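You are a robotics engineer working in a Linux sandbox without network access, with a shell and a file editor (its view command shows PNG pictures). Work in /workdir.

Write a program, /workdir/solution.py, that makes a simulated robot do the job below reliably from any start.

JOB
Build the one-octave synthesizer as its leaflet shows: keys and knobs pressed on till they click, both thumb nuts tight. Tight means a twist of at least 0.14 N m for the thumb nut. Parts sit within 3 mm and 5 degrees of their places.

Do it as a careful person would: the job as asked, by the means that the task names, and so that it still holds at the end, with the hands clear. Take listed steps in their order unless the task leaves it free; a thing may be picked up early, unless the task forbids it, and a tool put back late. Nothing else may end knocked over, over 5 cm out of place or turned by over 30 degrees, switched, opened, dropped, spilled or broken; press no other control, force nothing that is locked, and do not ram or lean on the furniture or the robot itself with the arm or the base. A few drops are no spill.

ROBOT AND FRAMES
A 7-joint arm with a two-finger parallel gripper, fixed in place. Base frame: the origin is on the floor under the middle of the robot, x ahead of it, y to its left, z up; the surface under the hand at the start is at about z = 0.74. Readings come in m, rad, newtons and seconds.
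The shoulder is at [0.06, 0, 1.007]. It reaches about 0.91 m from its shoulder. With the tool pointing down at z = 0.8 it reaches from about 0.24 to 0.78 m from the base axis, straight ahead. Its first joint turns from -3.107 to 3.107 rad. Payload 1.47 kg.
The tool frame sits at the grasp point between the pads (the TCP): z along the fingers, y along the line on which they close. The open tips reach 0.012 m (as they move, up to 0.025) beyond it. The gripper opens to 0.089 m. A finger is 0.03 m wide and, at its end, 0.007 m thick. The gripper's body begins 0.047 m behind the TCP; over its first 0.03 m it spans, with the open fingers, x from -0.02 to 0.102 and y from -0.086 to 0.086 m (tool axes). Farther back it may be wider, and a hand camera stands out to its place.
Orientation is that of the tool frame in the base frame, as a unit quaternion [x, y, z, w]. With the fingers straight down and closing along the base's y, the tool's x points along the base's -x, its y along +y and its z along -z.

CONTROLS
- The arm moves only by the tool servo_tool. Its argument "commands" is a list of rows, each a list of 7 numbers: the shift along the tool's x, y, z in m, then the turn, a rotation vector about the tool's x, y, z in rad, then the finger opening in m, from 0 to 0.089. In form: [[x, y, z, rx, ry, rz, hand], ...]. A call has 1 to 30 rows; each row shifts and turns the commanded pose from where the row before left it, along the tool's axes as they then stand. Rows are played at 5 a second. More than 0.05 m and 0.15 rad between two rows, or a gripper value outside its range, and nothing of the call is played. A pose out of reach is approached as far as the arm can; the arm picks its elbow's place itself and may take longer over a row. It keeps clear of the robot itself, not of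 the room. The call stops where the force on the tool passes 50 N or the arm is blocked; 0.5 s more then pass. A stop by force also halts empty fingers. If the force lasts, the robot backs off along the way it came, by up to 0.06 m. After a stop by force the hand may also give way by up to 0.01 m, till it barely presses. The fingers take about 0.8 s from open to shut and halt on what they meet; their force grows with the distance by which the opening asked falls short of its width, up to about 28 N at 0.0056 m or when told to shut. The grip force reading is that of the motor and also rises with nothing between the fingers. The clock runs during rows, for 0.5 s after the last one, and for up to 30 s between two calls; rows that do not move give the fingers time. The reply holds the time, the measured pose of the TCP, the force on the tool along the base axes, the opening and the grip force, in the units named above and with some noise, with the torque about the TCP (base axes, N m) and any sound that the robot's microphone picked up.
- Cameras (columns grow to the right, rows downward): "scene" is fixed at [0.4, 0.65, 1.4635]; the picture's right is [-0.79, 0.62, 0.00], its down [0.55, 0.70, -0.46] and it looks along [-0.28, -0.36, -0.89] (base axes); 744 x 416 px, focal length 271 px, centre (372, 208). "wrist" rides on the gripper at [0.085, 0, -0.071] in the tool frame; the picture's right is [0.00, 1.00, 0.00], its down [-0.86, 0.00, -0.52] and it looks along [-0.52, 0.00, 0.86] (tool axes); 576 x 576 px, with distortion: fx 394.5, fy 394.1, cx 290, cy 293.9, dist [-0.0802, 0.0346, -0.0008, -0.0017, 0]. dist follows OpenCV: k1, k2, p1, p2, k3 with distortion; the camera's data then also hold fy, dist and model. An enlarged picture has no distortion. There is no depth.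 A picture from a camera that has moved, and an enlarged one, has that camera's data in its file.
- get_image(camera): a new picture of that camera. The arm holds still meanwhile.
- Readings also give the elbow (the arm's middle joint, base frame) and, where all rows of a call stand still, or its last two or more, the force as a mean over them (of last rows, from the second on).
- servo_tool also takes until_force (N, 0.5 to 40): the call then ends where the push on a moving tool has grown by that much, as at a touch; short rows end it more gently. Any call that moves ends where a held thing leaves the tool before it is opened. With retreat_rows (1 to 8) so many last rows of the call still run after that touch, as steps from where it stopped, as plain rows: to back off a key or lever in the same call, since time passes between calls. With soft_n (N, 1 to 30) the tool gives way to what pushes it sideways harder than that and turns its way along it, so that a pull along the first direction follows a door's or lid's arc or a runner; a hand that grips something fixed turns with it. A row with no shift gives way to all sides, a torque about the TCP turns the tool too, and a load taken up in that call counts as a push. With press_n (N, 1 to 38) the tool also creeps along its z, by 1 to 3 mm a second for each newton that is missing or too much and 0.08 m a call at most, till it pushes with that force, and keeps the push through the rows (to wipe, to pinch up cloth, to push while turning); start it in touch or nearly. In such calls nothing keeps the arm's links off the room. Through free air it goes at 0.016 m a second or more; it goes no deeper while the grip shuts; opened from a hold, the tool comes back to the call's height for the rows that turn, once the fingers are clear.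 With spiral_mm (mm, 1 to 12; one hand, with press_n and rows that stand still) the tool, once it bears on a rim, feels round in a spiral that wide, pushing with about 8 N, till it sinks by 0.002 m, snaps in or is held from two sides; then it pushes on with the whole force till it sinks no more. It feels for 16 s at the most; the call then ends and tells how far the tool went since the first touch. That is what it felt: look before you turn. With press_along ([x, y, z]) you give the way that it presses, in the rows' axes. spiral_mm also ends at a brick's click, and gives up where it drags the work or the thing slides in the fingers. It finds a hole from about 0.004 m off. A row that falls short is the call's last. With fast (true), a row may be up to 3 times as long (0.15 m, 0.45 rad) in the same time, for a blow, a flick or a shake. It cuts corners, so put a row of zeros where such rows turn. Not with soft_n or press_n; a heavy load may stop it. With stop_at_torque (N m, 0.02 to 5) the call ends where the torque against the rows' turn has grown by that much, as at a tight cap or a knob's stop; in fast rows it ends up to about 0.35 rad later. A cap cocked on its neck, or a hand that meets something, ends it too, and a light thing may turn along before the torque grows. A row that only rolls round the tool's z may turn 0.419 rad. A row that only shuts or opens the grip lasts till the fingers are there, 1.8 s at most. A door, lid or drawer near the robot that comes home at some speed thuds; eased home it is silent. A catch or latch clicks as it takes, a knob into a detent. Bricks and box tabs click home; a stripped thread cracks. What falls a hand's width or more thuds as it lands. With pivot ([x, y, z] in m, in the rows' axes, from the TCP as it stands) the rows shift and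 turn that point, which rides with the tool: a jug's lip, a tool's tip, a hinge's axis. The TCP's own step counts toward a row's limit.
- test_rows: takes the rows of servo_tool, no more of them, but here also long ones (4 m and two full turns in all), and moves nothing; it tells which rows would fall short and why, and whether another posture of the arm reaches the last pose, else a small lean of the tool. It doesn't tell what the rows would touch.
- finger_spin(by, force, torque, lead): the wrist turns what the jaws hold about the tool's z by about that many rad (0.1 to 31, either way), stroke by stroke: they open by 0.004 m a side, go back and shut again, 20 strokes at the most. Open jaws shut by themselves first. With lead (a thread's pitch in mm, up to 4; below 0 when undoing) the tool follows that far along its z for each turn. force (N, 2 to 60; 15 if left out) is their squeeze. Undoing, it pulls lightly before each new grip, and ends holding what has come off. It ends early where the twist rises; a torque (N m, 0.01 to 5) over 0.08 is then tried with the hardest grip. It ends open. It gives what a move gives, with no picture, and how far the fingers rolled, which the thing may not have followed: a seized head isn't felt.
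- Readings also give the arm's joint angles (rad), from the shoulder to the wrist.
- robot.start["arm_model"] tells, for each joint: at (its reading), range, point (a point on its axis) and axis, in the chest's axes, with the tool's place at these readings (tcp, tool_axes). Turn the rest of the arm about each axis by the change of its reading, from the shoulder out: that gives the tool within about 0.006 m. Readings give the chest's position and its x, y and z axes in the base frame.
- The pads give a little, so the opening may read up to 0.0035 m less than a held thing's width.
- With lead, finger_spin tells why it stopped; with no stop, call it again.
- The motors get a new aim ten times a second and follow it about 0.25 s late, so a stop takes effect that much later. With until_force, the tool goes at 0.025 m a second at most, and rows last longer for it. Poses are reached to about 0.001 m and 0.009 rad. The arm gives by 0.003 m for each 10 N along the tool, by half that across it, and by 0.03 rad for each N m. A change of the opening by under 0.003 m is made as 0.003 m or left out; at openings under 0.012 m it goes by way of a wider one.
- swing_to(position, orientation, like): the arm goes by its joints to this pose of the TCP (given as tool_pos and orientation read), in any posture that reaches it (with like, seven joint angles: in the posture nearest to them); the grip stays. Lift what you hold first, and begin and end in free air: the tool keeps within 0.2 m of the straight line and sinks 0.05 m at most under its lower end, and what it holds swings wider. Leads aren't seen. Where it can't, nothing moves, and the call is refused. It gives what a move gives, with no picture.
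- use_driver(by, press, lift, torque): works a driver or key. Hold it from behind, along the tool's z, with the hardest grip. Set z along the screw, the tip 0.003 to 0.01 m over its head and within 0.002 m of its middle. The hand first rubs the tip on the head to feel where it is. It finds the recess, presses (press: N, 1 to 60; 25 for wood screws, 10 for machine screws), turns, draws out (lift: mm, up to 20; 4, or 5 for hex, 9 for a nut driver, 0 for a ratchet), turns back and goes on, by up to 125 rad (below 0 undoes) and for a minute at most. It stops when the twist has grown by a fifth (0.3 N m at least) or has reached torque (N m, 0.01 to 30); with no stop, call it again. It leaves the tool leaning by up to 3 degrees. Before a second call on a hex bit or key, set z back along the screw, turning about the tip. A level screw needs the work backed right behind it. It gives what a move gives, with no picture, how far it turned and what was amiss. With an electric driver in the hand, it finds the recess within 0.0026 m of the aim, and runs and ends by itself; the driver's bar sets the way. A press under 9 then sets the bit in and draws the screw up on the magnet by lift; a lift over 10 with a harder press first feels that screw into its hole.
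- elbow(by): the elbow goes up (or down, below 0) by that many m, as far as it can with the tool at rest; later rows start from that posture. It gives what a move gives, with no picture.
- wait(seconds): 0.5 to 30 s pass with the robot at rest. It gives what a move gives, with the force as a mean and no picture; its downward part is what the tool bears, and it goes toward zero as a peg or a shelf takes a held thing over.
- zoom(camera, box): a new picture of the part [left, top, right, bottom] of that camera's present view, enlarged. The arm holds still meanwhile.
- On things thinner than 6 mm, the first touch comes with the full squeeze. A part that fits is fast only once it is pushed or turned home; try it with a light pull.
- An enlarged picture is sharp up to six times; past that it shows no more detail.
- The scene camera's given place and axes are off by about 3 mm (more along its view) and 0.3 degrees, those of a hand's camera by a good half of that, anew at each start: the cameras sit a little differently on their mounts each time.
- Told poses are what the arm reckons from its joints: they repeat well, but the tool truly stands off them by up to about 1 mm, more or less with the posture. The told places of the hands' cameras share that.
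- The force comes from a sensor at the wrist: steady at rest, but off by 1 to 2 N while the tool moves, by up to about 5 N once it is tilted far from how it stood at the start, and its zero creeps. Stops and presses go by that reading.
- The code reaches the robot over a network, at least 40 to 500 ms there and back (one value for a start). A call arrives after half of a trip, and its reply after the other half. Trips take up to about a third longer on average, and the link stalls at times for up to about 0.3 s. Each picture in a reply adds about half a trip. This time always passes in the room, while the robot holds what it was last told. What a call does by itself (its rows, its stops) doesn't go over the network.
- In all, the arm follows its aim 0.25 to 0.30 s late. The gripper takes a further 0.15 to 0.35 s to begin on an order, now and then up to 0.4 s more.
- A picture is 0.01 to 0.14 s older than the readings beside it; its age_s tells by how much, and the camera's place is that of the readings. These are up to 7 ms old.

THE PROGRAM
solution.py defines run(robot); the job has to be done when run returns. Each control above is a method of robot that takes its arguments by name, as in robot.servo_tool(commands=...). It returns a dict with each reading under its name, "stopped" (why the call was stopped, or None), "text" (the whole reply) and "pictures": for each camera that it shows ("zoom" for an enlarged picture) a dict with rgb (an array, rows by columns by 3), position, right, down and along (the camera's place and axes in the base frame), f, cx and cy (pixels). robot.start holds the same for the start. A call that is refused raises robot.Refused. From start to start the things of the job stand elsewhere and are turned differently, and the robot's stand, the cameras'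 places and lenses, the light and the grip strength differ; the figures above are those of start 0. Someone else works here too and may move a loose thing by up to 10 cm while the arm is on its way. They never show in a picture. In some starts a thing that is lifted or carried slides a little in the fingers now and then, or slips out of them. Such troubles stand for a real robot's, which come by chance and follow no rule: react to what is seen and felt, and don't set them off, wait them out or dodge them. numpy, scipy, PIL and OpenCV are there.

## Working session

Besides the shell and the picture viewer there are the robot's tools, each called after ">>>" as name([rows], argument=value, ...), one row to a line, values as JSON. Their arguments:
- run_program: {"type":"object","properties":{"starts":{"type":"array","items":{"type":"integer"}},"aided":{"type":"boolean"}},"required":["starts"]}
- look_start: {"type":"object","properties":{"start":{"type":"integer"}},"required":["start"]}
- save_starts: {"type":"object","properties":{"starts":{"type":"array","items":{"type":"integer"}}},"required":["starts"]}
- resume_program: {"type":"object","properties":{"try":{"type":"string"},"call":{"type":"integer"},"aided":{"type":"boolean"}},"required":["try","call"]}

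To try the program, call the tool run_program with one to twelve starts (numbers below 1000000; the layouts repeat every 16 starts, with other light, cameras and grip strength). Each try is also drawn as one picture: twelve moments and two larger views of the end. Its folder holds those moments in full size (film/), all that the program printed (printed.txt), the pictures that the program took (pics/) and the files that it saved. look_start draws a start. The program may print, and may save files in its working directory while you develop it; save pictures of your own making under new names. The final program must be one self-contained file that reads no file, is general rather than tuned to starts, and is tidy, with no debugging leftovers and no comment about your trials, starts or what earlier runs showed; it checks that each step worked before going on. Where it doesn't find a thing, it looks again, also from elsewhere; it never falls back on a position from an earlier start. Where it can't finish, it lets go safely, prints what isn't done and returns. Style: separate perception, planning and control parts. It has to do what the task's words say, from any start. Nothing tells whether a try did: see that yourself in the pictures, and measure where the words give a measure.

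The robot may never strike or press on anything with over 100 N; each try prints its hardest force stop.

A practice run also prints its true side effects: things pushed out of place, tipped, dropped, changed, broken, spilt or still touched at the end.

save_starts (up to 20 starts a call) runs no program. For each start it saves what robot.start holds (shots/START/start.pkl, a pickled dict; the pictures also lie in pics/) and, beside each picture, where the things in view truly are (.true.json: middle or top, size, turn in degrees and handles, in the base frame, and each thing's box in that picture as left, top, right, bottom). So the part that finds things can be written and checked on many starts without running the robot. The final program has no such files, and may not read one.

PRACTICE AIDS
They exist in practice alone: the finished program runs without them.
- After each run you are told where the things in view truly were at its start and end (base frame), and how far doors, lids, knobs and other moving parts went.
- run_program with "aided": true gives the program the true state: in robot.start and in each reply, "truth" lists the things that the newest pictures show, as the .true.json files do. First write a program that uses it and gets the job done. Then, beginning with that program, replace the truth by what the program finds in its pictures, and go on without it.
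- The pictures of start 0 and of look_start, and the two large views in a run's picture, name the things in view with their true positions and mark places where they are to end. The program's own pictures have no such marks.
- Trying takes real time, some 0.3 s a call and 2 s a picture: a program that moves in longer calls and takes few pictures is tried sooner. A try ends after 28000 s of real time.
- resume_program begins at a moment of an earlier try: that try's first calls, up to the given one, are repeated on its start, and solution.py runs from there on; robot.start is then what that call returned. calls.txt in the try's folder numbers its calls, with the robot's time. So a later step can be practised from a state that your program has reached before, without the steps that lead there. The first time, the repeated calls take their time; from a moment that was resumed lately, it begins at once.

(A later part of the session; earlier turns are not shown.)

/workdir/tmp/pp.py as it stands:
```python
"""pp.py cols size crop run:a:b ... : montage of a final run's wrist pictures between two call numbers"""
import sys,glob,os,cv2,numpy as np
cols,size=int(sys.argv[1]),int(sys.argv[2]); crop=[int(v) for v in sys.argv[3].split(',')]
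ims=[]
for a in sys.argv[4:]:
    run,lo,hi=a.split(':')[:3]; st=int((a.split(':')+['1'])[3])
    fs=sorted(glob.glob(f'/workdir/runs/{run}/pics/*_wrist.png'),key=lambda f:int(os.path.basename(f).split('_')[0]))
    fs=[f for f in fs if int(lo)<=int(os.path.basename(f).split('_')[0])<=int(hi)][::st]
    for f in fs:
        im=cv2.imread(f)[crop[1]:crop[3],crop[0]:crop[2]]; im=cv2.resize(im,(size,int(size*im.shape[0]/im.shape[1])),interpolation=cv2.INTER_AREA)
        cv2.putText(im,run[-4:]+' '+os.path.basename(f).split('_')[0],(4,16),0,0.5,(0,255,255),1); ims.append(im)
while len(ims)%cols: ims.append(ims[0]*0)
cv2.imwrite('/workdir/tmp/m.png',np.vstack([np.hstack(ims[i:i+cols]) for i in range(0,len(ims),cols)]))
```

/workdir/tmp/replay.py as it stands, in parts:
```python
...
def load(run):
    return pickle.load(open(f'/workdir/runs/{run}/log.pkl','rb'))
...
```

View /workdir/tmp/m.png

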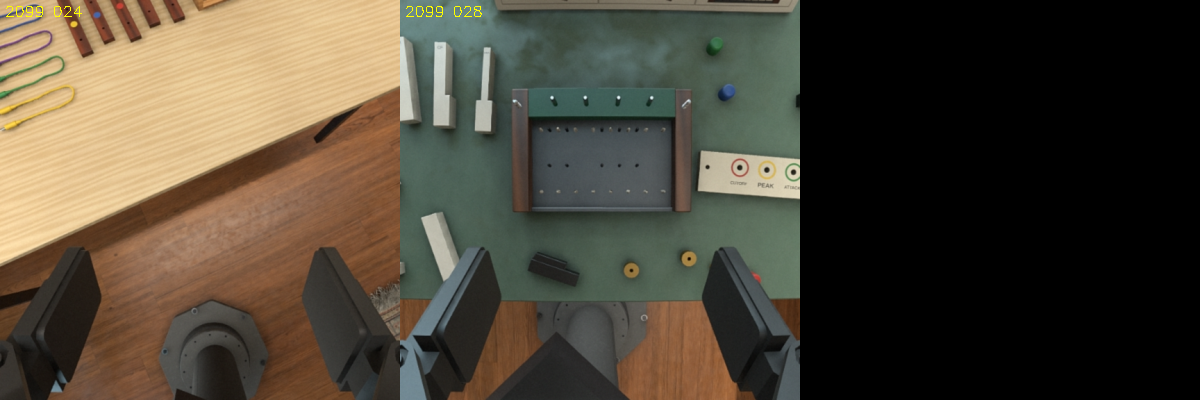

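```bash
cd /workdir && cat src/g_job.py
```

```text
# ======================================================================================================
# The job
# ======================================================================================================

NUT_TORQUE = 0.2  # N m, aimed at
NUT_TIGHT = 0.16  # N m, accepted where the pads slip first; the job asks for 0.14
THREAD_PITCH = 0.8  # mm
SAFE_HOVER = 78  # mm; a part's underside this high clears everything on the case


class Job:
    def __init__(self, robot):
        self.arm = Arm(robot)
        self.kinematics = Kinematics(robot.start)
        self.planner = Planner(self.kinematics, self.arm.camera)
        self.world = None
        self.grasp = None  # the last one made
        self.lookouts = []  # the poses from which the case's portraits were taken
        self.done = 0

    @property
    def needed(self):
        """How many parts of each kind should be lying about."""
        held = [self.arm.held.kind] if self.arm.held else []
        return Counter(step.kind for step in STEPS[self.done:]) - Counter(held)

    # Getting about

    def obstacles(self):
        return self.world.obstacles() if self.world else []

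    def travel(self, goal):
        """Goes up, across and down to a pose in free air."""
        arm = self.arm
        route = self.planner.route(arm.joints, arm.aim, goal, arm.width, arm.held, self.world)
        if route is None:
            self.planner.failed.append(goal)
            raise Setback("there is no free way")
        (first, _), *stops = route
        if gap(arm.aim, first)[0] > 0.002:
            arm.move(first)
        for pose, joints in stops:
            if not arm.swing(pose, joints):
                postures = np.linspace(arm.joints, joints, 6)[1:-1]
                way = [(self.kinematics.forward(posture)[0], posture) for posture in postures]
                for via, posture in way + [(pose, joints)]:
                    if not arm.swing(via, posture):
                        arm.move(via)
        if gap(arm.aim, goal)[0] > 0.002:
            arm.move(goal, guard=12 if lowest(carried(goal, arm.width, arm.held)) < 0.07 else None)
        if np.greater(gap(arm.pose, goal), (0.005, 0.05)).any():
            self.planner.failed.append(goal)
            raise Setback("the arm didn't get there")

    # Looking

    def look_from(self, tools):
        """Pictures from those of the poses that the arm gets to."""
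        if not self.arm.held:
            self.arm.grip(0.089)
        views = []
        for tool in tools:
            if tool is not None:
                with suppress(Setback):
                    self.travel(tool)
                    views.append(self.arm.look())
        return views

    def above(self, point, distance, veer=0.0):
        return self.planner.overhead(np.r_[point[:2], TABLE_Z], distance, self.obstacles(), veer)

    def either_side(self, point, distance, veer=0.0):
        """Two viewpoints that show how high the things round a point are."""
        aside = turn(z=self.kinematics.bearing(point) + veer)[:3, 1] * distance / 4
        return [self.above(point + side * aside, distance, veer) for side in (-1, 1)]

    def find_case(self):
        """Looks over the table from high up, for its edges, the case and the leaflet."""
        views = []
        for radius, lean in ((0.46, 0.15), (0.36, 0.0), (0.55, 0.1)):
            tools = []
            for bearing in np.arange(105, -75, -35) * DEG:
                tool = hand_down(bearing, np.arcsin(-self.arm.camera[0, 2]) + lean)
                eye = self.kinematics.polar(radius, bearing, 0.56)
                tools.append(shift(*eye - (tool @ self.arm.camera)[:3, 3]) @ tool)
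            views += self.look_from(tools)
            self.arm.table_colour = table_colour(views)
            for view in views:
                view.table_colour = self.arm.table_colour
            table = Table(views)
            found = [result for view in views for result in Scan(view, table, []).things(rests("case"))]
            best = max(found, key=lambda result: result.support, default=None)
            if best and best.support > 0.6:
                self.world = World(table, best.thing)
                return
        raise Failure("the case isn't to be seen")

    def calibrate_camera(self):
        """Looks at the case from several sides, to measure it and the camera's place; tells whether that worked."""
        case, back = self.world.case, heading(self.world.case.pose[:3, 1])
        stations = (0, 0.5, 0.36), (90, 0.1, 0.22), (90, 0.6, 0.24), (0, 0, 0.2), (-90, 0.1, 0.22), (-140, 0.45, 0.26)
        tools = [self.planner.viewpoint(case.centre, distance, back + yaw * DEG, pitch, self.obstacles())
                 for yaw, pitch, distance in stations]
        result = calibrate(self.look_from(tools), case)
        if result:
            self.arm.mount, self.world.case = result
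        return bool(result)

    def take_portraits(self):
        """Pictures of the case as it now is, against which a part that falls on it will show."""
        self.lookouts = self.either_side(self.world.case.centre, 0.32)
        self.world.portraits = self.look_from(self.lookouts)
        for view in self.world.portraits:  # a stray part that is there already is blotted out
            view.smooth[grow(view.silhouette([thing for thing in self.world.loose if not thing.grounded]), 3)] = 0

    def take_stock(self, tools, caution=1.0):
        """Updates the case's place and the loose parts with pictures from these poses."""
        self.world.update(self.look_from(tools + (self.lookouts if self.world.lost else [])), self.needed, caution)

    def survey(self, distance, veer, caution=1.0):
        """Looks at all of the table that the arm can reach."""
        points = []
        radii = np.linspace(0.2 + 0.38 * distance, 0.88 - 0.46 * distance, int(np.ceil(0.82 / distance)))
        for count, radius in enumerate(radii):
            ring = [self.kinematics.polar(radius, bearing) for bearing in np.arange(-2.2, 2.2, 0.02) * (-1) ** count]
            ring = [point for point in ring if self.world.table.margin(point) > 0.04]
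            stops = int(np.ceil(len(ring) * 0.02 * radius / (0.52 * distance))) + 1
            points += [ring[i] for i in np.linspace(0, len(ring) - 1, stops).astype(int) if ring]
        self.take_stock([self.above(point, distance, veer) for point in points], caution)

    # Taking and laying down

    def miss(self, thing, reason):
        """Forgets a part that couldn't be taken; gives the setback that has it looked for."""
        self.world.forget([thing])
        self.world.doubted.append(thing.centre)
        return Setback(reason, thing.centre, thing.kind)

    def inspect(self, thing, grasp):
        """Finds a part exactly, from just short of the grasp; tells whether the grasp still suits it."""
        self.travel(short_of(grasp.pose(thing)))
        view = self.arm.look()
        result = identify(view, thing, self.world.obstacles(without=thing))
        if result.support < (0.55 if thing.grounded else 0.35):
            raise self.miss(thing, f"the {thing.kind} isn't where it was seen")
        same = result.thing.kind == thing.kind and gap(result.thing.pose, thing.pose)[1] < 25 * DEG
        thing.kind, thing.shape, thing.pose = result.thing.kind, result.thing.shape, result.thing.pose
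        if same and thing.kind == "END key" and grasp.up is None:
            # The end key is a plain bar; only its label tells which end goes to the back.
            thing.evidence += label_darkness(view, thing, 50) - label_darkness(view, thing, -50)
            if thing.evidence < 1.5:
                thing.pose, thing.evidence = thing.pose @ turn(z=np.pi), 2.5 - thing.evidence
                return False
        return same

    def slide_free(self, thing, touch):
        """Draws a part that the fingers can't get round into the open, by a light touch on its top."""
        arm = self.arm
        arm.grip(LOOKING_GAP)
        if self.inspect(thing, touch):
            arm.grip(0.0)
            tool = touch.pose(thing)
            if arm.move(lifted(tool, 0.015), guard=5) and not arm.move(shift(z=-0.005) @ tool, step=0.002, guard=3):
                arm.drag(touch.slide)
            arm.rise(0.04)
            raise self.miss(thing, f"the {thing.kind} was hemmed in")

    def pick(self, thing, grasp):
        """Takes a part up; False if the close look calls for another grasp."""
        arm = self.arm
        arm.grip(max(grasp.opening, LOOKING_GAP))
        others = [other for other in self.world.obstacles(without=thing) if other is not self.world.leaflet]
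        if not (self.inspect(thing, grasp) and self.planner.has_room(thing, grasp, others, 0.0005)):
            return False
        tool = grasp.pose(thing)
        tool = tool if thing.grounded or thing.kind == "panel" else unrolled(tool)
        arm.grip(grasp.opening)
        if arm.settle(lifted(tool, 0.024), guard=10):
            arm.move(tool, step=0.005, guard=4)
        if gap(arm.pose, tool)[0] > (0.0025 if thing.grounded else 0.006):
            arm.move(lifted(arm.aim, 0.04))
            self.planner.failed += [] if thing.grounded else [tool]
            raise self.miss(thing, f"the fingers met something beside the {thing.kind}")
        arm.squeeze(grasp.least_width)
        self.world.forget([thing])
        self.grasp, arm.held = grasp, self.see_gripped(thing, grasp)
        if arm.held is None or not arm.rise(0.035, guard=None if thing.grounded else 8):
            arm.release(0.016)
            arm.move(lifted(arm.aim, 0.04))
            raise self.miss(thing, f"the fingers didn't get the {thing.kind}")
        arm.clicked = False
        return True

    def see_gripped(self, thing, grasp):
        """How a part sits between the shut fingers; None if it doesn't."""
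        view, play = self.arm.look(), np.linalg.norm(grasp.skew)
        closed = grasp.least_width < self.arm.width < grasp.width + 0.004
        if not thing.grounded or self.world.case.hides(thing.centre[None], view.eye):
            held, thing = closed or (not thing.grounded and self.arm.width > 0.006), grasp.turned(thing)
        else:
            guesses = [grasp.turned(thing, share) for share in ((0, 0.5, 1) if play else [0])]
            fits = [fit_on_table(view, guess, 0.002 + 0.012 * play, 0.02 + play / 4, self.obstacles())
                    for guess in guesses]
            best = max(fits, key=lambda result: result.support)
            held, thing = closed and best.support > 0.3, best.thing
        return thing.at(inverse(view.hand.pose) @ thing.pose) if held else None

    def put_down(self):
        """Lays the held part on a free spot of the table, the way up that its grasp is meant for."""
        arm = self.arm
        up = UP if self.grasp.up is None else self.grasp.up
        goal, tool = self.planner.set_down(self.world, arm.held, up, arm.aim)
        if goal is None:
            raise Failure(f"there is no free spot for the {arm.held.kind}")
        self.travel(shift(z=0.03) @ tool)
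        if not arm.move(tool, step=0.005, guard=3) and gap(arm.pose, tool)[0] > 0.012:
            arm.rise(0.03)
            self.see_held(arm.look())  # a part that has swung between the pads also touches early
            self.planner.crowded.append(goal.centre)
            raise Setback("something is in the way on the table", goal.centre)
        if goal.topples:
            goal = self.overturn()
        arm.release(0.012)
        back = lifted(arm.aim, 0.01) @ shift(z=-0.02)
        arm.move(back, shift(z=0.035) @ back, step=0.015)
        self.world.loose.append(goal)

    def overturn(self):
        """Brings the panel, which is held standing on end, down on the table face up; gives its new place."""
        arm = self.arm
        arm.move(shift(z=-0.03) @ arm.aim, step=0.001, guard=3)
        way = Overturn(arm.aim, arm.held)
        arm.grip(arm.width - 0.001)
        for pose in way.swivel[1:]:  # one by one, as a call may end where the panel turns in the fingers
            arm.move(pose)
        arm.grip(0.0)
        arm.held, self.grasp = way.held, replace(self.grasp, up=UP)
        arm.move(*way.swing)
        # If it went along with the hand for a part of the swivel, it now hangs askew; the table evens that out.
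        if not arm.move(way.tool, step=0.005, guard=8) and gap(arm.pose, way.tool)[0] > 0.003:
            arm.move(way.tool, step=0.005, guard=8)
        return way.goal

    # Fitting

    def see_held(self, view):
        """Checks how the part sits in the fingers; it may have slid down or swung between the pads."""
        held, tool = self.arm.held, view.hand.pose
        pads = tool @ shift(z=tip_length(self.arm.width) - 0.004)
        thing, others = held.at(tool @ held.pose), [self.world.case]
        still = fit(view, thing, pads, np.zeros(6), others)
        slid = fit(view, thing, pads, [0.002, 0.0005, 0.008, 0.005, 0.25, 0.005], others)
        if slid.support > max(0.35, still.support + 0.1):
            self.arm.held = held.at(inverse(tool) @ slid.thing.pose)

    def see_case(self, view, reach):
        """Measures where the case stands, past the hand and what it holds."""
        case = self.world.case
        result = fit(view, case, case.pose, [reach, reach, 0.0015, 0, 0, 6 * reach], view.load)
        if result.support < 0.4:
            raise Setback("the case isn't where it was", case.centre)
        self.world.case = result.thing

    def over_place(self, step, height):
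        """The pose of the tool that holds the part over its place, with its underside at this height (mm)."""
        held, place = self.arm.held, step.pose(self.world.case, height)
        if step.kind not in ROUND:
            return place @ inverse(held.pose)
        for yaw in (90, 60, 120, 30, 150, 0, 180):
            tool = place @ turn(z=yaw * DEG - heading(held.pose[0, :3])) @ inverse(held.pose)
            if clearance([hand(tool, self.arm.width)], self.world.fixtures[1:]) > 0.02:
                break
        return tool

    def underside(self):
        """The heights (mm) of the corners of the held part's underside."""
        corners = self.arm.held.shape.corners
        pose = inverse(self.world.case.pose) @ self.arm.pose @ self.arm.held.pose
        return transform(pose, corners[corners[:, 2] < MM])[:, 2] / MM

    def lower_into_place(self, step):
        """Lines the held part up over its pins and lowers it on to them."""
        arm, fitting = self.arm, FITTINGS[step.kind]
        self.travel(self.over_place(step, SAFE_HOVER))
        view = arm.look()
        self.see_held(view)
        self.see_case(view, 0.007)
        for dx, dy in ((0, 0), (0, 0), (0, -1), (0, 1), (0.8, 0), (-0.8, 0)):
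            arm.settle(self.over_place(step, fitting.hover))
            view = arm.look()
            self.see_held(view)
            self.see_case(view, 0.004 if step.kind in ROUND else 0.002)
            aside = shift(*self.world.case.pose[:3, :3] @ (dx * MM, dy * MM, 0))
            arm.settle(aside @ self.over_place(step, fitting.hover))
            for _ in range(3):
                drop = self.over_place(step, fitting.release)[2, 3] - arm.aim[2, 3]
                if arm.move(shift(z=drop) @ arm.aim, step=0.0015, guard=5, soft=1.5):
                    break
                if step.kind in ROUND:
                    if self.underside().max() > fitting.engaged:
                        arm.feel_for_hole()
                    break
            self.see_held(arm.look())
            if self.underside().max() < fitting.engaged:
                return
            arm.rise((fitting.hover + 2 - self.underside().min()) * MM)
        arm.held.evidence -= 4
        raise Setback(f"the {step.name} doesn't go on")

    def touch(self, step):
        """Feels with the shut fingers whether a part is down in its place; gives the pose of that touch, or None."""
        arm = self.arm
        top = transform(step.pose(self.world.case), (0, FITTINGS[step.kind].press_y * MM, SHAPES[step.kind].high[2]))
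        contact = shift(*top) @ hand_down(heading(arm.aim[:3, 0])) @ shift(z=-tip_length(0.0))
        arm.move(shift(z=0.016) @ contact)
        arm.grip(0.0)
        felt = not arm.move(shift(z=-0.007) @ contact, step=0.002, guard=3)
        proud = arm.pose[2, 3] - contact[2, 3]
        arm.move(shift(z=max(proud, 0) + 0.005) @ contact)
        return contact if felt and abs(proud) < 0.0035 else None

    def press_home(self, step):
        """Presses on a part with the shut fingers until it clicks, if it is one that does."""
        arm, forces = self.arm, FITTINGS[step.kind].forces
        contact = self.touch(step)
        if contact is None:
            arm.rise(0.03)
            raise Setback(f"the {step.name} isn't down in its place", arm.pose[:3, 3], step.kind)
        inward = -turn(z=self.kinematics.bearing(contact[:3, 3]))[:3, 0]
        for force in forces:
            if not arm.clicked:
                # The arm yields outward under a push, so it aims a little inward to keep the case from sliding.
                arm.move(shift(*0.03 * (0.12 * inward - UP)) @ contact, step=0.0015, guard=force)
                arm.move(shift(z=0.005) @ contact)
        arm.rise(0.03)
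        if forces and not arm.clicked:
            raise Failure(f"the {step.name} doesn't click")

    def tighten(self, step):
        """Takes a new, upright hold of the nut on its stud, screws it down and feels whether it is down."""
        arm = self.arm
        tips = transform(arm.pose @ arm.held.pose, (0, 0, 0.0055))
        upright = shift(*tips) @ hand_down(heading(arm.aim[:3, 0])) @ shift(z=-tip_length(arm.width))
        arm.release(0.01)
        arm.settle(upright)
        tight = any(arm.spin(NUT_TORQUE, THREAD_PITCH) >= NUT_TIGHT for _ in range(7))
        arm.grip(0.036)
        arm.move(shift(z=0.02) @ upright)
        down = self.touch(step) is not None
        arm.rise(0.03)
        if not (tight and down):
            raise Failure(f"the {step.name} doesn't get tight")

    def fit_part(self, step):
        self.lower_into_place(step)
        if step.kind == "thumb nut":
            self.tighten(step)
        else:
            self.arm.release(0.006)
            self.arm.rise(0.02)
            self.press_home(step)

    def fell_into_place(self, step):
        """Tells whether a part that slipped has landed on its own pins; the hand then goes above it."""
        place = step.pose(self.world.case)
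        for thing in self.world.loose:
            if (thing.kind == step.kind != "thumb nut" and not self.world.doubts(thing)
                    and gap(thing.pose, place)[0] < 0.004 and thing.upright):
                self.arm.grip(0.02)
                self.travel(place @ shift(z=0.09) @ hand_down(FITTINGS[step.kind].yaws[0] * DEG))
                self.world.forget([thing])
                self.world.doubted.append(thing.centre)
                return True
        return False

    # The steps

    def recover(self, setback, attempt):
        """Looks again, where the trouble was and, if a part is still missing, everywhere; then frees the hand."""
        world, veer = self.world, 0.5 * (attempt % 3 - 1)
        world.lost = setback.lost or world.lost
        if setback.place is not None:
            self.take_stock(self.either_side(setback.place, 0.33, veer))
        for distance, caution in ((0.36, 0.5), (0.28, 0.0), (0.44, 0.0)):
            if world.missing(self.needed) and (spare := world.surplus(self.needed)):
                self.take_stock([self.above(thing.centre, 0.24, veer) for thing in spare])
            if world.missing(self.needed):
                self.survey(distance, veer, caution)
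            if not world.lost:
                break
        else:
            raise Failure(f"the {world.lost} isn't to be found")
        if self.arm.held:
            self.put_down()

    def carry_out(self, step):
        """Gets a part ready, fits it, and starts over after a setback."""
        world, planner, setback = self.world, self.planner, None
        planner.failed, planner.crowded, world.doubted = [], [], []
        for attempt in range(30):
            try:
                if setback:
                    self.recover(setback, attempt)
                    setback = None
                if self.fell_into_place(step):
                    return self.press_home(step)
                thing, grasp = planner.next_pick(world, step.kind)
                if thing is None:
                    planner.failed.clear()
                    parts = [thing for thing in world.loose if thing.kind == step.kind]
                    if parts:
                        raise self.miss(parts[attempt % len(parts)], f"no {step.kind} can be taken")
                    raise Setback(f"no {step.kind} is in sight", lost=step.kind)
                if grasp.slide is not None:
                    self.slide_free(thing, grasp)
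                elif self.pick(thing, grasp):
                    if grasp.up is None:
                        return self.fit_part(step)
                    self.put_down()
            except Setback as trouble:
                print(f"{step.name}: {trouble}")
                setback = trouble
        raise Failure(f"the {step.name} can't be fitted")

    def build(self):
        self.arm.rise(0.1)
        if not any(self.find_case() or self.calibrate_camera() for _ in range(3)):
            raise Failure("the case can't be measured")
        self.take_portraits()
        for distance, veer in ((0.42, 0.0), (0.36, 0.5), (0.3, -0.5)):
            if self.world.missing(self.needed):
                self.survey(distance, veer)
        for step in STEPS:
            self.carry_out(step)
            self.done += 1
            self.world.case = replace(self.world.case, shape=assembly(self.done))
            self.take_portraits()

    def stand_clear(self):
        """Lays down what is still held, on the table or else on what is under it, and takes the hand away."""
        arm = self.arm
        for _ in range(3):
            with suppress(Exception):
                if arm.held:
                    self.put_down()
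        with suppress(Setback, arm.robot.Refused):
            if arm.held:
                arm.rise(-lowest(carried(arm.aim, arm.width, arm.held)), guard=3)
                arm.release(0.012)
                arm.rise(0.08)
            self.look_from(self.lookouts[:1])


def run(robot):
    job = Job(robot)
    try:
        job.build()
    except Exception as trouble:  # whatever it was, the hand has to end empty and clear
        print(f"Gave up: {trouble}")
        job.stand_clear()
    left = [step.name for step in STEPS[job.done:]]
    print("Not done: " + ", ".join(left) if left else "The synthesizer is built.")
```

```bash
cd /workdir && python3 tmp/pp.py 4 380 0,0,576,576 063_start2099:77:133; sed -n 120,200p runs/063_start2099/calls.txt | awk '{printf "%s %s %s | ", $1,$2,$4}'; ls runs/063_start2099/pics | grep png | sort -n | head -50 | tr '\n' ' '
```

```text
120 215.0 swing_to | 121 216.4 wait | 122 216.7 get_image | 123 219.2 swing_to | 124 220.5 wait | 125 220.9 get_image | 126 222.5 swing_to | 127 223.8 wait | 128 224.2 get_image | 129 225.8 swing_to | 130 227.2 wait | 131 227.5 get_image | 132 229.0 swing_to | 133 230.4 wait | 134 230.8 get_image | 135 233.2 swing_to | 136 234.5 wait | 137 234.9 get_image | 138 236.6 swing_to | 139 238.0 wait | 140 238.4 get_image | 141 272.1 swing_to | 142 273.5 wait | 143 273.8 get_image | 144 276.2 swing_to | 145 277.6 wait | 146 277.9 get_image | 147 279.5 swing_to | 148 280.9 wait | 149 281.2 get_image | 150 282.8 swing_to | 151 284.2 wait | 152 284.6 get_image | 153 286.3 swing_to | 154 287.7 wait | 155 288.0 get_image | 156 289.6 swing_to | 157 290.9 wait | 158 291.3 get_image | 159 293.7 swing_to | 160 295.1 wait | 161 295.5 get_image | 162 297.1 swing_to | 163 298.4 wait | 164 298.8 get_image | 165 301.9 swing_to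 | 166 303.2 wait | 167 303.5 get_image | 168 305.2 swing_to | 169 306.6 wait | 170 306.9 get_image | 171 309.2 swing_to | 172 310.6 wait | 173 311.1 get_image | 174 312.6 swing_to | 175 314.0 wait | 176 314.4 get_image | 177 315.8 swing_to | 178 317.1 wait | 179 317.5 get_image | 180 319.1 swing_to | 181 320.4 wait | 182 320.9 get_image | 183 323.2 swing_to | 184 324.5 wait | 185 324.9 get_image | 186 326.3 swing_to | 187 327.7 wait | 188 328.0 get_image | 189 329.6 swing_to | 190 331.0 wait | 191 331.4 get_image | 192 333.6 swing_to | 193 335.8 servo_tool | 194 337.2 wait | 195 337.6 get_image | 196 339.2 swing_to | 197 340.6 wait | 198 340.9 get_image | 199 372.9 servo_tool | 200 375.8 swing_to | 000_scene.png 000_wrist.png 006_wrist.png 010_wrist.png 013_wrist.png 017_wrist.png 021_wrist.png 024_wrist.png 028_wrist.png 032_wrist.png 036_wrist.png 040_wrist.png 043_wrist.png 047_wrist.png 051_wrist.png 054_wrist.png 058_wrist.png 062_wrist.png 066_wrist.png 069_wrist.png 073_wrist.png 077_wrist.png 080_wrist.png 084_wrist.png 089_wrist.png 096_wrist.png 106_wrist.png 110_wrist.png 113_wrist.png 116_wrist.png 120_wrist.png 123_wrist.png 126_wrist.png 130_wrist.png 133_wrist.png 136_wrist.png 140_wrist.png 143_wrist.png 146_wrist.png 150_wrist.png 153_wrist.png 156_wrist.png 159_wrist.png 163_wrist.png 166_wrist.png 170_wrist.png 173_wrist.png 176_wrist.png 179_wrist.png 183_wrist.png 
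```

View /workdir/tmp/m.png

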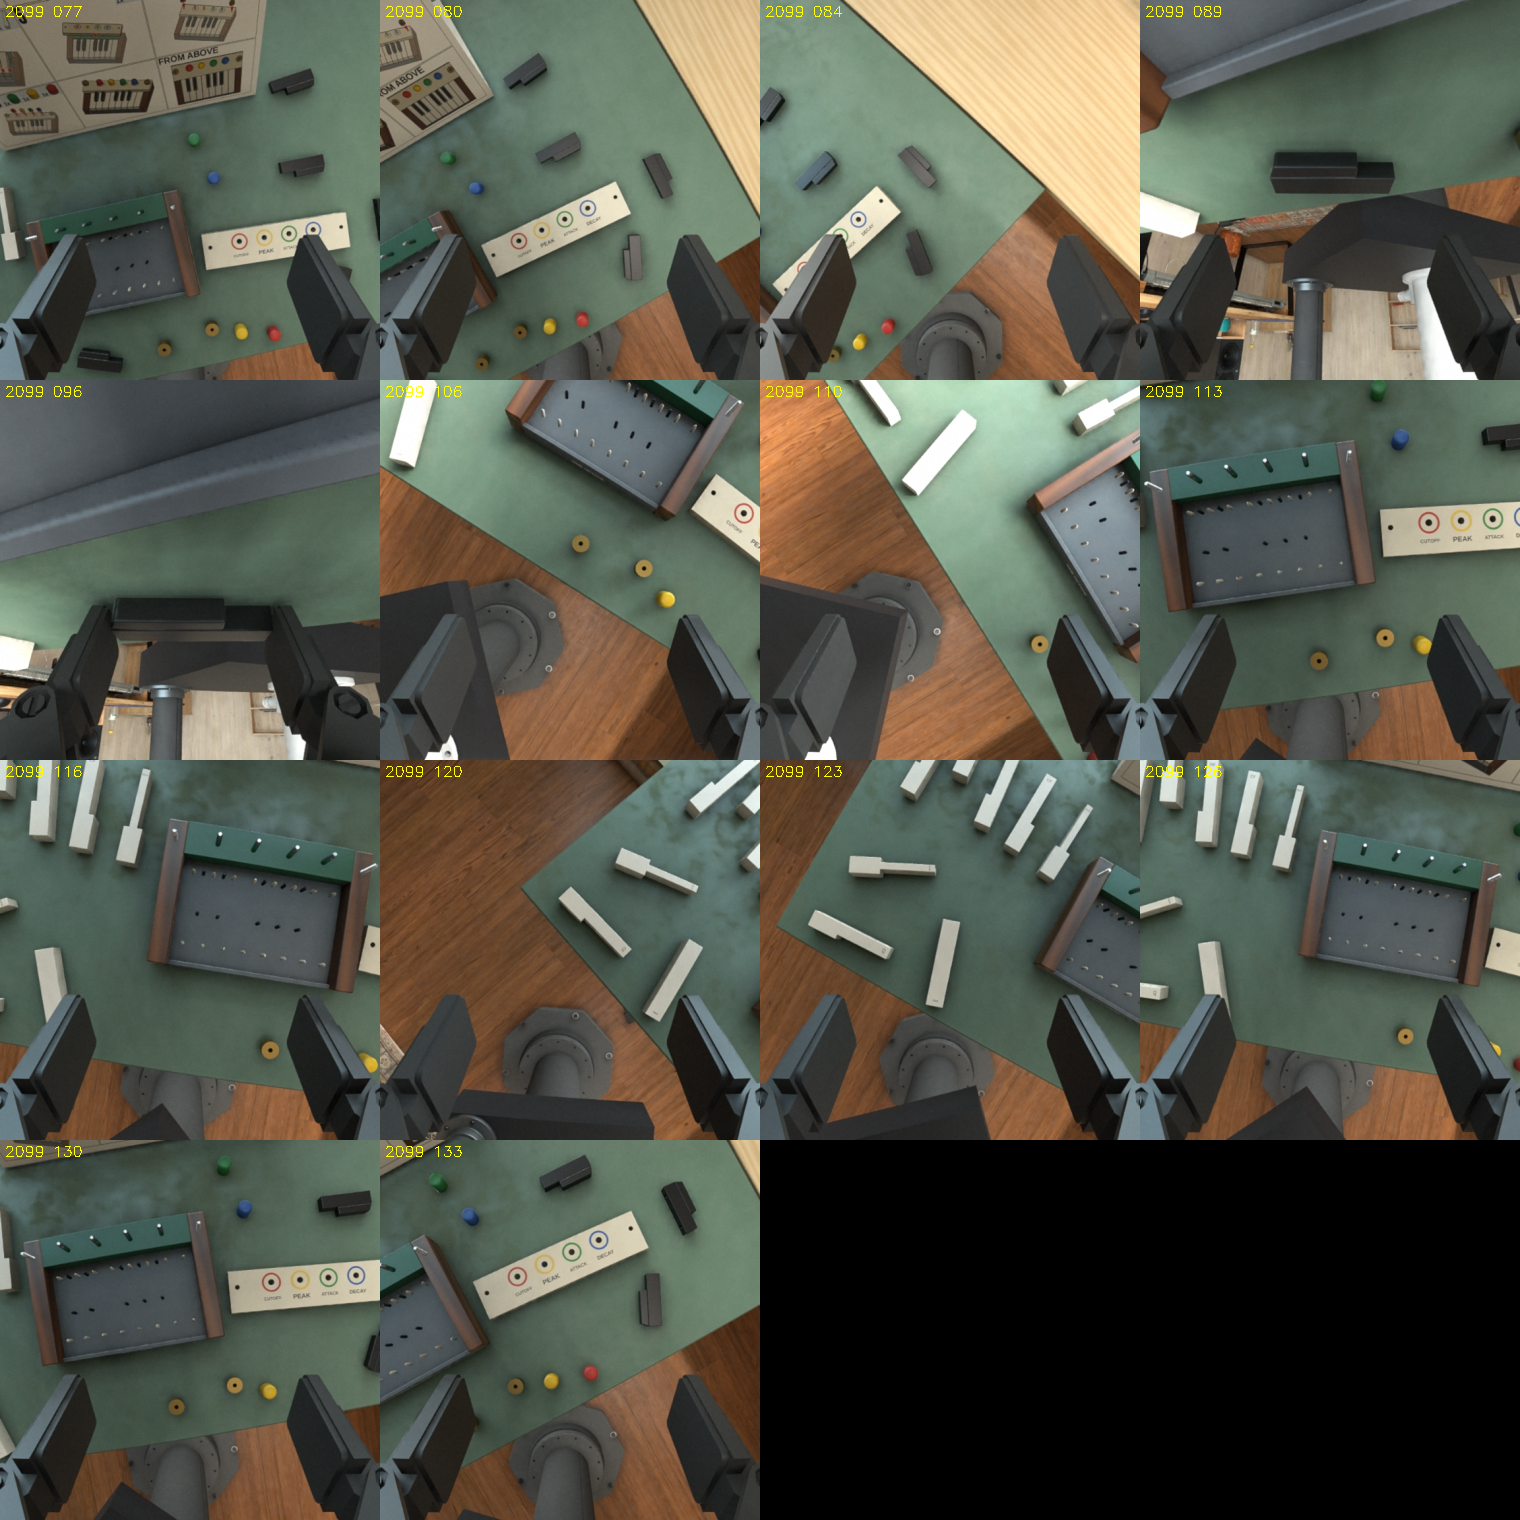

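```bash
cd /workdir && awk '{print $1,$2,$4}' runs/063_start2102/calls.txt | python3 -c "
import sys
rows=[l.split() for l in sys.stdin]
s=''.join({'servo_tool':'s','swing_to':'S','wait':'w','get_image':'I','finger_spin':'F'}.get(r[2],'?') for r in rows)
for i in range(600,1100,100): print(i+1,rows[i][1],s[i:i+100])
"; sed -n 300,335p src/e_plan.py; sed -n 416,560p src/e_plan.py; sed -n 17,110p src/f_control.py
```

```text
601 892.4 swIsswIssssssssssSwISwIsSwIsssswIssSsssssSwIsssswIssSwIswIsswswIssssssssSwISwIsSwIsssswIssSSSwIswIss
701 1036.4 wIssssssssssSwISwIsSwIsssswIssSsswsssSwIsssswIssSSSSSssssssSswIsssswIssSssssssSswIsSswIsssswIssSwswS
801 1208.4 swSswSswSswSswsSswSswSswsSswSswSswsSswsSswsSswsSswsSSSSswsSswsSswsSswsSswsSsswswISwISwISSSSSsswswISS
901 1364.4 SwISwISSSSSsswssssSswIsSwISwISwISwIsSwISwIsssswIssSwIswIsswIssssssssssSwISwIsSwIsssswIssSwIswIsswIss
1001 1523.1 ssssssssSwISwIsSwISwIsssswIssSwIswIsswIssssssssssSwISwIsSwIsssswIssSwIswIsswIssssssssSwISwIsSwIssssw
class Planner:
    """Chooses grasps, spots on the table and ways through the air."""

    def __init__(self, kinematics, camera):
        self.kinematics, self.camera = kinematics, camera
        self.failed = []  # poses of the tool that the arm turned out not to reach
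        self.crowded = []  # places where nothing more should be laid down

    def posture(self, tool, obstacles):
        """Joint angles for a pose, if there are any that keep the forearm off the obstacles."""
        if any(np.less(gap(tool, pose), (0.06, 0.2)).all() for pose in self.failed):
            return None
        joints = self.kinematics.solve(tool)
        return joints if joints is not None and self._arm_is_free(joints, obstacles) else None

    def _accessible(self, tool, obstacles):
        """Tells whether the arm gets to a pose near the table, and to those on its way there."""
        return all(self.posture(shift(z=z) @ pose, obstacles) is not None
                   for pose, z in ((tool, 0), (tool, 0.06), (short_of(tool), 0), (short_of(tool), 0.03)))

    def _arm_is_free(self, joints, obstacles):
        pivots = self.kinematics.forward(joints)[1]
        forearm = np.linspace(pivots[3], pivots[5], 6)
        return forearm[:, 2].min() > TABLE_Z + 0.09 and all(thing.distance(forearm) > 0.07 for thing in obstacles)

    def _awkwardness(self, tool):
        """How far the wrist has to turn for a pose, 0 to 1."""
        return abs(wrap(self.kinematics.bearing(tool[:3, 3]) - heading(tool[:3, 1]) - np.pi / 2)) / np.pi

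    @staticmethod
    def has_room(thing, grasp, obstacles, room):
        """Tells whether the open hand keeps off the obstacles on its way to a grasp."""
        tool = grasp.pose(thing)
        hands = (hand(tool, grasp.opening), hand(lifted(tool, 0.024), grasp.opening),
                 hand(short_of(tool), max(grasp.opening, LOOKING_GAP)))
        return all(clearance([one], obstacles + [STAND], 0.01) > room for one in hands)
        return None, None

    def set_down(self, world, held, up, tool_now):
        """A pose of the tool that lays the held part, with its axis `up` upward, where it is easy to take again."""
        obstacles, reach = world.obstacles(), self.kinematics
        rest = held.at(upending(up))
        size = np.linalg.norm(held.shape.high - held.shape.low) / 2
        spots = [reach.polar(radius, bearing, 0.01) for radius in np.arange(0.32, 0.65, 0.03)
                 for bearing in np.arange(-2.2, 2.2, 0.03 / radius)]
        spots = [spot for spot in spots if world.table.margin(spot) > size + 0.03]

        def cost(spot):
            room = min(thing.distance([spot]) for thing in obstacles)
            detour = np.linalg.norm(spot - tool_now[:3, 3]) + 0.5 * np.linalg.norm(spot - world.case.centre)
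            crowding = sum(np.linalg.norm(place - spot) < size + 0.05 for place in self.crowded)
            brink = max(0.0, 0.14 - world.table.margin(spot))
            return detour + 8 * max(0.0, min(size, 0.06) + 0.025 - room) + 0.3 * crowding + 3 * brink

        opening, second_best = min(np.ptp(held.corners[:, 1]) + 0.012, 0.089), (None, None)
        for spot in sorted(spots, key=cost)[:120:2]:
            tools = [self._gentlest(lying(rest, *spot[:2], yaw).pose @ inverse(held.pose), held, opening)
                     for yaw in np.arange(0, 360, 20) * DEG]
            for tool in sorted(tools, key=lambda tool: self._awkwardness(tool) + 0.2 * gap(tool, tool_now)[1]):
                goal = tipped_flat(held.at(tool @ held.pose))
                if (clearance([goal], obstacles) > 0.012 and clearance([hand(tool, opening)], obstacles) > 0.006
                        and self._accessible(tool, obstacles)):
                    if goal.topples:
                        if self._has_room_for(Overturn(tool, held), world):
                            return goal, tool
                    elif self.useful_grasp(goal, obstacles, 0.006):
                        return goal, tool
                    elif second_best[0] is None:
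                        second_best = goal, tool
        return second_best

    def _has_room_for(self, way, world):
        """Tells whether the arm gets through an overturn in one posture, with hand and panel clear of everything."""
        obstacles = world.obstacles()
        if world.table.margin(way.goal.corners).min() < 0.03 or clearance([way.goal], obstacles) < 0.012:
            return False
        path = way.swing + [shift(z=height) @ way.tool for height in (0.15, 0.1, 0.05, 0.0)]
        if clearance([thing for tool in path for thing in carried(tool, 0.07, way.held)], obstacles) < 0.01:
            return False
        postures = [self.posture(tool, obstacles) for tool in way.swivel + path]
        return all(joints is not None for joints in postures) and np.abs(np.diff(postures, axis=0)).max() < 0.5

    @staticmethod
    def _gentlest(tool, held, opening):
        """Eases a steep pitch by as much as the part rights by itself, and lets it just clear the table."""
        pitch = pitch_of(tool)
        limit = (22 if held.kind in ROUND else 8) * DEG * (held.at(tool @ held.pose).height < 0.06)
        ease = np.clip(np.clip(pitch, -27 * DEG, 57 * DEG) - pitch, -limit, limit)
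        tool = tool @ shift(*held.centre) @ turn(y=ease) @ shift(*-held.centre)
        return shift(z=0.0007 - lowest(carried(tool, opening, held) + [hand(tool, opening - 0.012)])) @ tool

    def viewpoint(self, point, distance, yaw, pitch, obstacles):
        """A pose from which the camera has the point a little above the picture's middle; None if it is blocked."""
        tool = hand_down(yaw, pitch)
        camera = tool @ self.camera
        tool = shift(*point - transform(camera, (0, -0.2 * distance, distance))) @ tool
        free = clearance([hand(tool, 0.089)], obstacles + [STAND], 0.04) > 0.03
        return tool if free and self.posture(tool, obstacles) is not None else None

    def overhead(self, point, distance, obstacles, veer=0.0):
        """A viewpoint as nearly straight above a point as the arm and the obstacles allow."""
        level = np.arcsin(-self.camera[0, 2])
        for lean, farther, aside in product((0, 0.15, 0.3, -0.2, 0.45), (1, 1.25), (veer, 0, 0.6, -0.6)):
            yaw = self.kinematics.bearing(point) + aside
            if (tool := self.viewpoint(point, distance * farther, yaw, level + lean, obstacles)) is not None:
                return tool
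        return None

    def route(self, joints, start, goal, opening, held, world):
        """Poses with joint angles between which the arm can swing: above the start, on the way, above the goal.

        A held part is kept low and away from the table's edge, so that it stays on the table if it falls.
        """
        obstacles = world.obstacles() if world else []

        def raised(tool, height):
            return shift(z=max(0.0, height - lowest(carried(tool, opening, held)))) @ tool

        def drawn_in(tool):
            inward = max(0.0, self.kinematics.radius(tool[:3, 3]) - 0.5)
            return shift(*-inward * turn(z=self.kinematics.bearing(tool[:3, 3]))[:3, 0]) @ tool

        def over(spot):
            return lambda tool: shift(*(spot - transform(tool, held.centre))[:2]) @ tool

        def routes(detours):
            for height, detour in product((0.045, 0.07, 0.1, 0.15, 0.22, 0.34), detours):
                first, last = raised(start, height), raised(goal, height)
                poses = [first, detour(first), detour(last), last] if detour else [first, last]
                postures = [self.kinematics.follow(joints, first), *map(self.kinematics.solve, poses[1:])]
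                if all(posture is not None for posture in postures):
                    yield list(zip(poses, postures))

        def is_free(stops):
            return all(self._swing_is_free(a, b, opening, held, obstacles) for (_, a), (_, b) in pairwise(stops))

        def hazard(stops):
            swings = [np.linspace(a, b, 3 + int(4 * np.abs(b - a).max())) for (_, a), (_, b) in pairwise(stops)]
            tools = [start] + [self.kinematics.forward(posture)[0] for posture in np.vstack(swings)] + [goal]
            return fall_hazard(np.array([transform(tool, held.centre) for tool in tools]), world.table)

        plain = next(filter(is_free, routes([None, drawn_in])), None)
        if not held or (plain and hazard(plain) < 0.012):
            return plain
        middle = transform((start + goal) / 2, held.centre)
        spots = [middle] + [middle + 0.12 * turn(z=yaw)[:3, 0] for yaw in np.arange(8) * 45 * DEG]
        choices = list(routes([None, drawn_in] + [over(spot) for spot in spots if world.table.margin(spot) > 0.13]))
        choices += [self._straightened(stops, held) for stops in choices]
        return next(filter(is_free, sorted(choices, key=lambda stops: hazard(stops) + 0.0005 * len(stops))), None)

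    def _straightened(self, stops, held):
        """A route with stops put in that keep the held part from swinging out while it is turned."""
        result = stops[:1]
        for (first, begin), (last, end) in pairwise(stops):
            for share in np.linspace(0, 1, 2 + int(np.abs(end - begin).max() / 0.6))[1:-1]:
                joints = begin + share * (end - begin)
                tool = self.kinematics.forward(joints)[0]
                tool = shift(*transform(first + share * (last - first) - tool, held.centre)) @ tool
                joints = self.kinematics.follow(joints, tool)
                if joints is not None and self.kinematics.allows(joints):
                    result.append((tool, joints))
            result.append((last, end))
        return result

    def _swing_is_free(self, start, end, opening, held, obstacles):
        for joints in np.linspace(start, end, 3 + int(np.abs((end - start) * (16, 16, 8, 12, 6, 6, 4)).max())):
            movers = carried(self.kinematics.forward(joints)[0], opening, held)
            if lowest(movers) < 0.03 or clearance(movers, obstacles, 0.02) < 0.015:
                return False
            if not self._arm_is_free(joints, obstacles[:2]):
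                return False
        return True


class Arm:
    """Moves the tool and the fingers, and keeps track of the commanded pose and of what is held."""

    def __init__(self, robot):
        self.robot, self.reading = robot, robot.start
        self.aim, self.opening = self.pose, min(robot.start["width"], 0.089)
        self.camera = inverse(self.pose) @ View(robot.start["pictures"]["wrist"], np.eye(4)).told
        self.looks = 0
        self.mount, self.table_colour = np.eye(4), None
        self.held = None  # a Thing, with its pose in the tool's frame
        self.clicked = False  # since the last part was taken

    @property
    def pose(self):
        pose = shift(*self.reading["tool_pos"])
        pose[:3, :3] = Rotation.from_quat(self.reading["orientation"]).as_matrix()
        return pose

    @property
    def joints(self):
        return np.array(self.reading["joint angles"])

    @property
    def width(self):
        return self.reading["width"]

    def _note(self, reading):
        """Takes in a reply; tells whether the call ran to its end."""
        self.reading = reading
        self.clicked |= any(sound in str(reading.get("heard")) for sound in ("snap", "click"))
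        distance, angle = gap(self.aim, self.pose)
        if reading["stopped"] or distance > 0.002:
            self.aim = shift(*self.pose[:3, 3] - self.aim[:3, 3]) @ self.aim
        if angle > 0.02:
            self.aim = self.pose
        return not reading["stopped"]

    def _check_hold(self):
        if self.held and self.reading["stopped"]:
            self._note(self.robot.wait(seconds=1.0))
        if self.held and self.width < 0.005:
            kind, self.held = self.held.kind, None
            raise Setback(f"the {kind} slipped out of the fingers", self.pose[:3, 3], kind)

    def _rows(self, start, end, step):
        twist = difference(start, end)
        count = int(max(1, np.ceil(np.linalg.norm(twist[:3]) / step), np.ceil(np.linalg.norm(twist[3:]) / 0.14)))
        twist /= count
        return [[*twist[:3] @ turn(*twist[3:] * i)[:3, :3], *twist[3:], self.opening] for i in range(count)]

    def move(self, *poses, step=0.04, guard=None, soft=None):
        """Goes straight through the poses; with a guard, only until the push grows by that many newtons."""
        rows = [row for start, end in zip((self.aim, *poses), poses) for row in self._rows(start, end, step)]
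        rows.append([0] * 6 + [self.opening])
        options = {name: value for name, value in (("until_force", guard), ("soft_n", soft)) if value}
        arrived = True
        while rows and arrived:
            batch, rows = np.array(rows[:30]), rows[30:]
            for row in batch:
                self.aim = self.aim @ nudge(row[:6])
            arrived = self._note(self.robot.servo_tool(commands=batch.tolist(), **options))
        self._check_hold()
        return arrived

    def rise(self, height, guard=None):
        return self.move(shift(z=height) @ self.aim, guard=guard)

    def settle(self, pose, guard=None):
        """Goes to a pose exactly. The arm ignores very small steps, so the last one is made large enough."""
        for _ in range(3):
            if not self.move(shift(z=0.004) @ pose @ turn(z=0.025), pose, guard=guard):
                return False
            if gap(pose, self.pose)[0] < 0.0009:
                break
            self.aim = shift(*self.pose[:3, 3] - self.aim[:3, 3]) @ self.aim
        return True

    def swing(self, pose, joints):
        """Goes to a pose by the joints; False if that is refused."""
        quaternion = Rotation.from_matrix(pose[:3, :3]).as_quat()
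        try:
            reading = self.robot.swing_to(position=pose[:3, 3].tolist(), orientation=quaternion.tolist(),
                                          like=joints.tolist())
        except self.robot.Refused:
            return False
        self.aim = pose
        arrived = self._note(reading)
        self._check_hold()
        if not arrived and gap(pose, self.pose)[0] > 0.005:
            self.rise(0.03, guard=10)
            raise Setback("the arm was stopped on its way", self.pose[:3, 3])
        return True

    def feel_for_hole(self):
```

```bash
cd /workdir && ls runs/063_start2102/film; sed -n 790,900p runs/063_start2102/calls.txt | awk '{printf "%s %s %s|", $1,$2,substr($4,1,2)}'; echo; python3 - <<'E'
import glob,os,json
fs=sorted(glob.glob('runs/063_start2102/pics/*_wrist.png'),key=lambda f:int(os.path.basename(f).split('_')[0]))
calls=[l.split() for l in open('runs/063_start2102/calls.txt')]
imgs=[(int(c[0]),c[1]) for c in calls if c[3]=='get_image']
for (n,t),f in zip(imgs,fs[1:]):
    if 775<n<930:
        j=json.load(open(f.replace('.png','.json')))
        print(n,t,os.path.basename(f),[round(v,3) for v in j['position']],[round(v,2) for v in j['along']])
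E
```

```text
00_0s.png
01_63s.png
02_126s.png
03_220s.png
04_342s.png
05_525s.png
06_765s.png
07_962s.png
08_1186s.png
09_1538s.png
10_1964s.png
11_2361s.png
790 1191.2 se|791 1192.6 se|792 1193.8 wa|793 1193.9 ge|794 1195.0 se|795 1196.5 se|796 1201.3 sw|797 1203.0 wa|798 1204.2 se|799 1205.9 wa|800 1207.2 sw|801 1208.4 se|802 1210.0 wa|803 1211.4 sw|804 1212.6 se|805 1214.2 wa|806 1215.8 sw|807 1217.1 se|808 1218.7 wa|809 1220.1 sw|810 1221.4 se|811 1223.0 wa|812 1224.5 sw|813 1225.7 se|814 1227.4 wa|815 1229.0 se|816 1232.4 sw|817 1235.9 se|818 1237.5 wa|819 1239.0 sw|820 1240.2 se|821 1241.8 wa|822 1243.3 sw|823 1244.5 se|824 1246.1 wa|825 1248.3 se|826 1250.6 sw|827 1252.8 se|828 1254.4 wa|829 1256.2 sw|830 1257.5 se|831 1259.1 wa|832 1261.2 sw|833 1262.4 se|834 1264.0 wa|835 1265.6 se|836 1266.6 sw|837 1267.9 se|838 1269.5 wa|839 1271.1 se|840 1272.2 sw|841 1273.5 se|842 1275.2 wa|843 1276.8 se|844 1277.8 sw|845 1279.3 se|846 1280.9 wa|847 1282.5 se|848 1283.6 sw|849 1285.1 se|850 1286.7 wa|851 1289.9 se|852 1291.6 sw|853 1293.0 sw|854 1294.5 sw|855 1296.0 sw|856 1297.5 se|857 1299.1 wa|858 1300.7 se|859 1301.8 sw|860 1303.3 se|861 1304.9 wa|862 1306.5 se|863 1307.7 sw|864 1309.2 se|865 1310.8 wa|866 1312.8 se|867 1314.8 sw|868 1316.3 se|869 1318.0 wa|870 1320.2 se|871 1321.2 sw|872 1323.0 se|873 1324.6 wa|874 1326.8 se|875 1327.9 sw|876 1329.3 se|877 1330.4 se|878 1332.0 wa|879 1333.0 se|880 1334.2 wa|881 1334.3 ge|882 1339.0 sw|883 1340.2 wa|884 1340.3 ge|885 1342.1 sw|886 1343.2 wa|887 1343.3 ge|888 1347.5 sw|889 1348.7 sw|890 1350.1 sw|891 1351.6 sw|892 1352.8 sw|893 1354.2 se|894 1355.4 se|895 1357.0 wa|896 1358.1 se|897 1359.2 wa|898 1359.3 ge|899 1361.5 sw|900 1362.9 sw|
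782 1170.1 842_wrist.png [0.504, 0.126, 0.899] [0.45, -0.26, -0.86]
787 1186.2 848_wrist.png [0.527, 0.112, 0.918] [0.35, -0.2, -0.91]
793 1193.9 854_wrist.png [0.548, 0.1, 0.88] [0.35, -0.2, -0.91]
881 1334.3 944_wrist.png [0.454, 0.027, 0.864] [-0.31, 0.86, -0.4]
884 1340.3 947_wrist.png [0.426, 0.055, 1.07] [-0.0, -0.01, -1.0]
887 1343.3 950_wrist.png [0.316, 0.142, 1.07] [0.0, -0.0, -1.0]
898 1359.3 961_wrist.png [0.43, 0.374, 0.866] [-0.31, -0.84, -0.44]
903 1365.7 966_wrist.png [0.332, 0.17, 1.071] [0.0, -0.0, -1.0]
906 1368.4 969_wrist.png [0.311, 0.31, 1.07] [-0.0, -0.0, -1.0]
922 1395.9 986_wrist.png [0.433, 0.274, 0.941] [0.4, -0.07, -0.92]
926 1406.9 990_wrist.png [0.467, 0.17, 1.07] [-0.0, -0.0, -1.0]
929 1409.4 993_wrist.png [0.391, 0.292, 1.07] [-0.0, -0.0, -1.0]
```

```bash
cd /workdir && python3 tmp/pp.py 4 380 0,0,576,576 063_start2102:842:993
```

```text
(no output)
```

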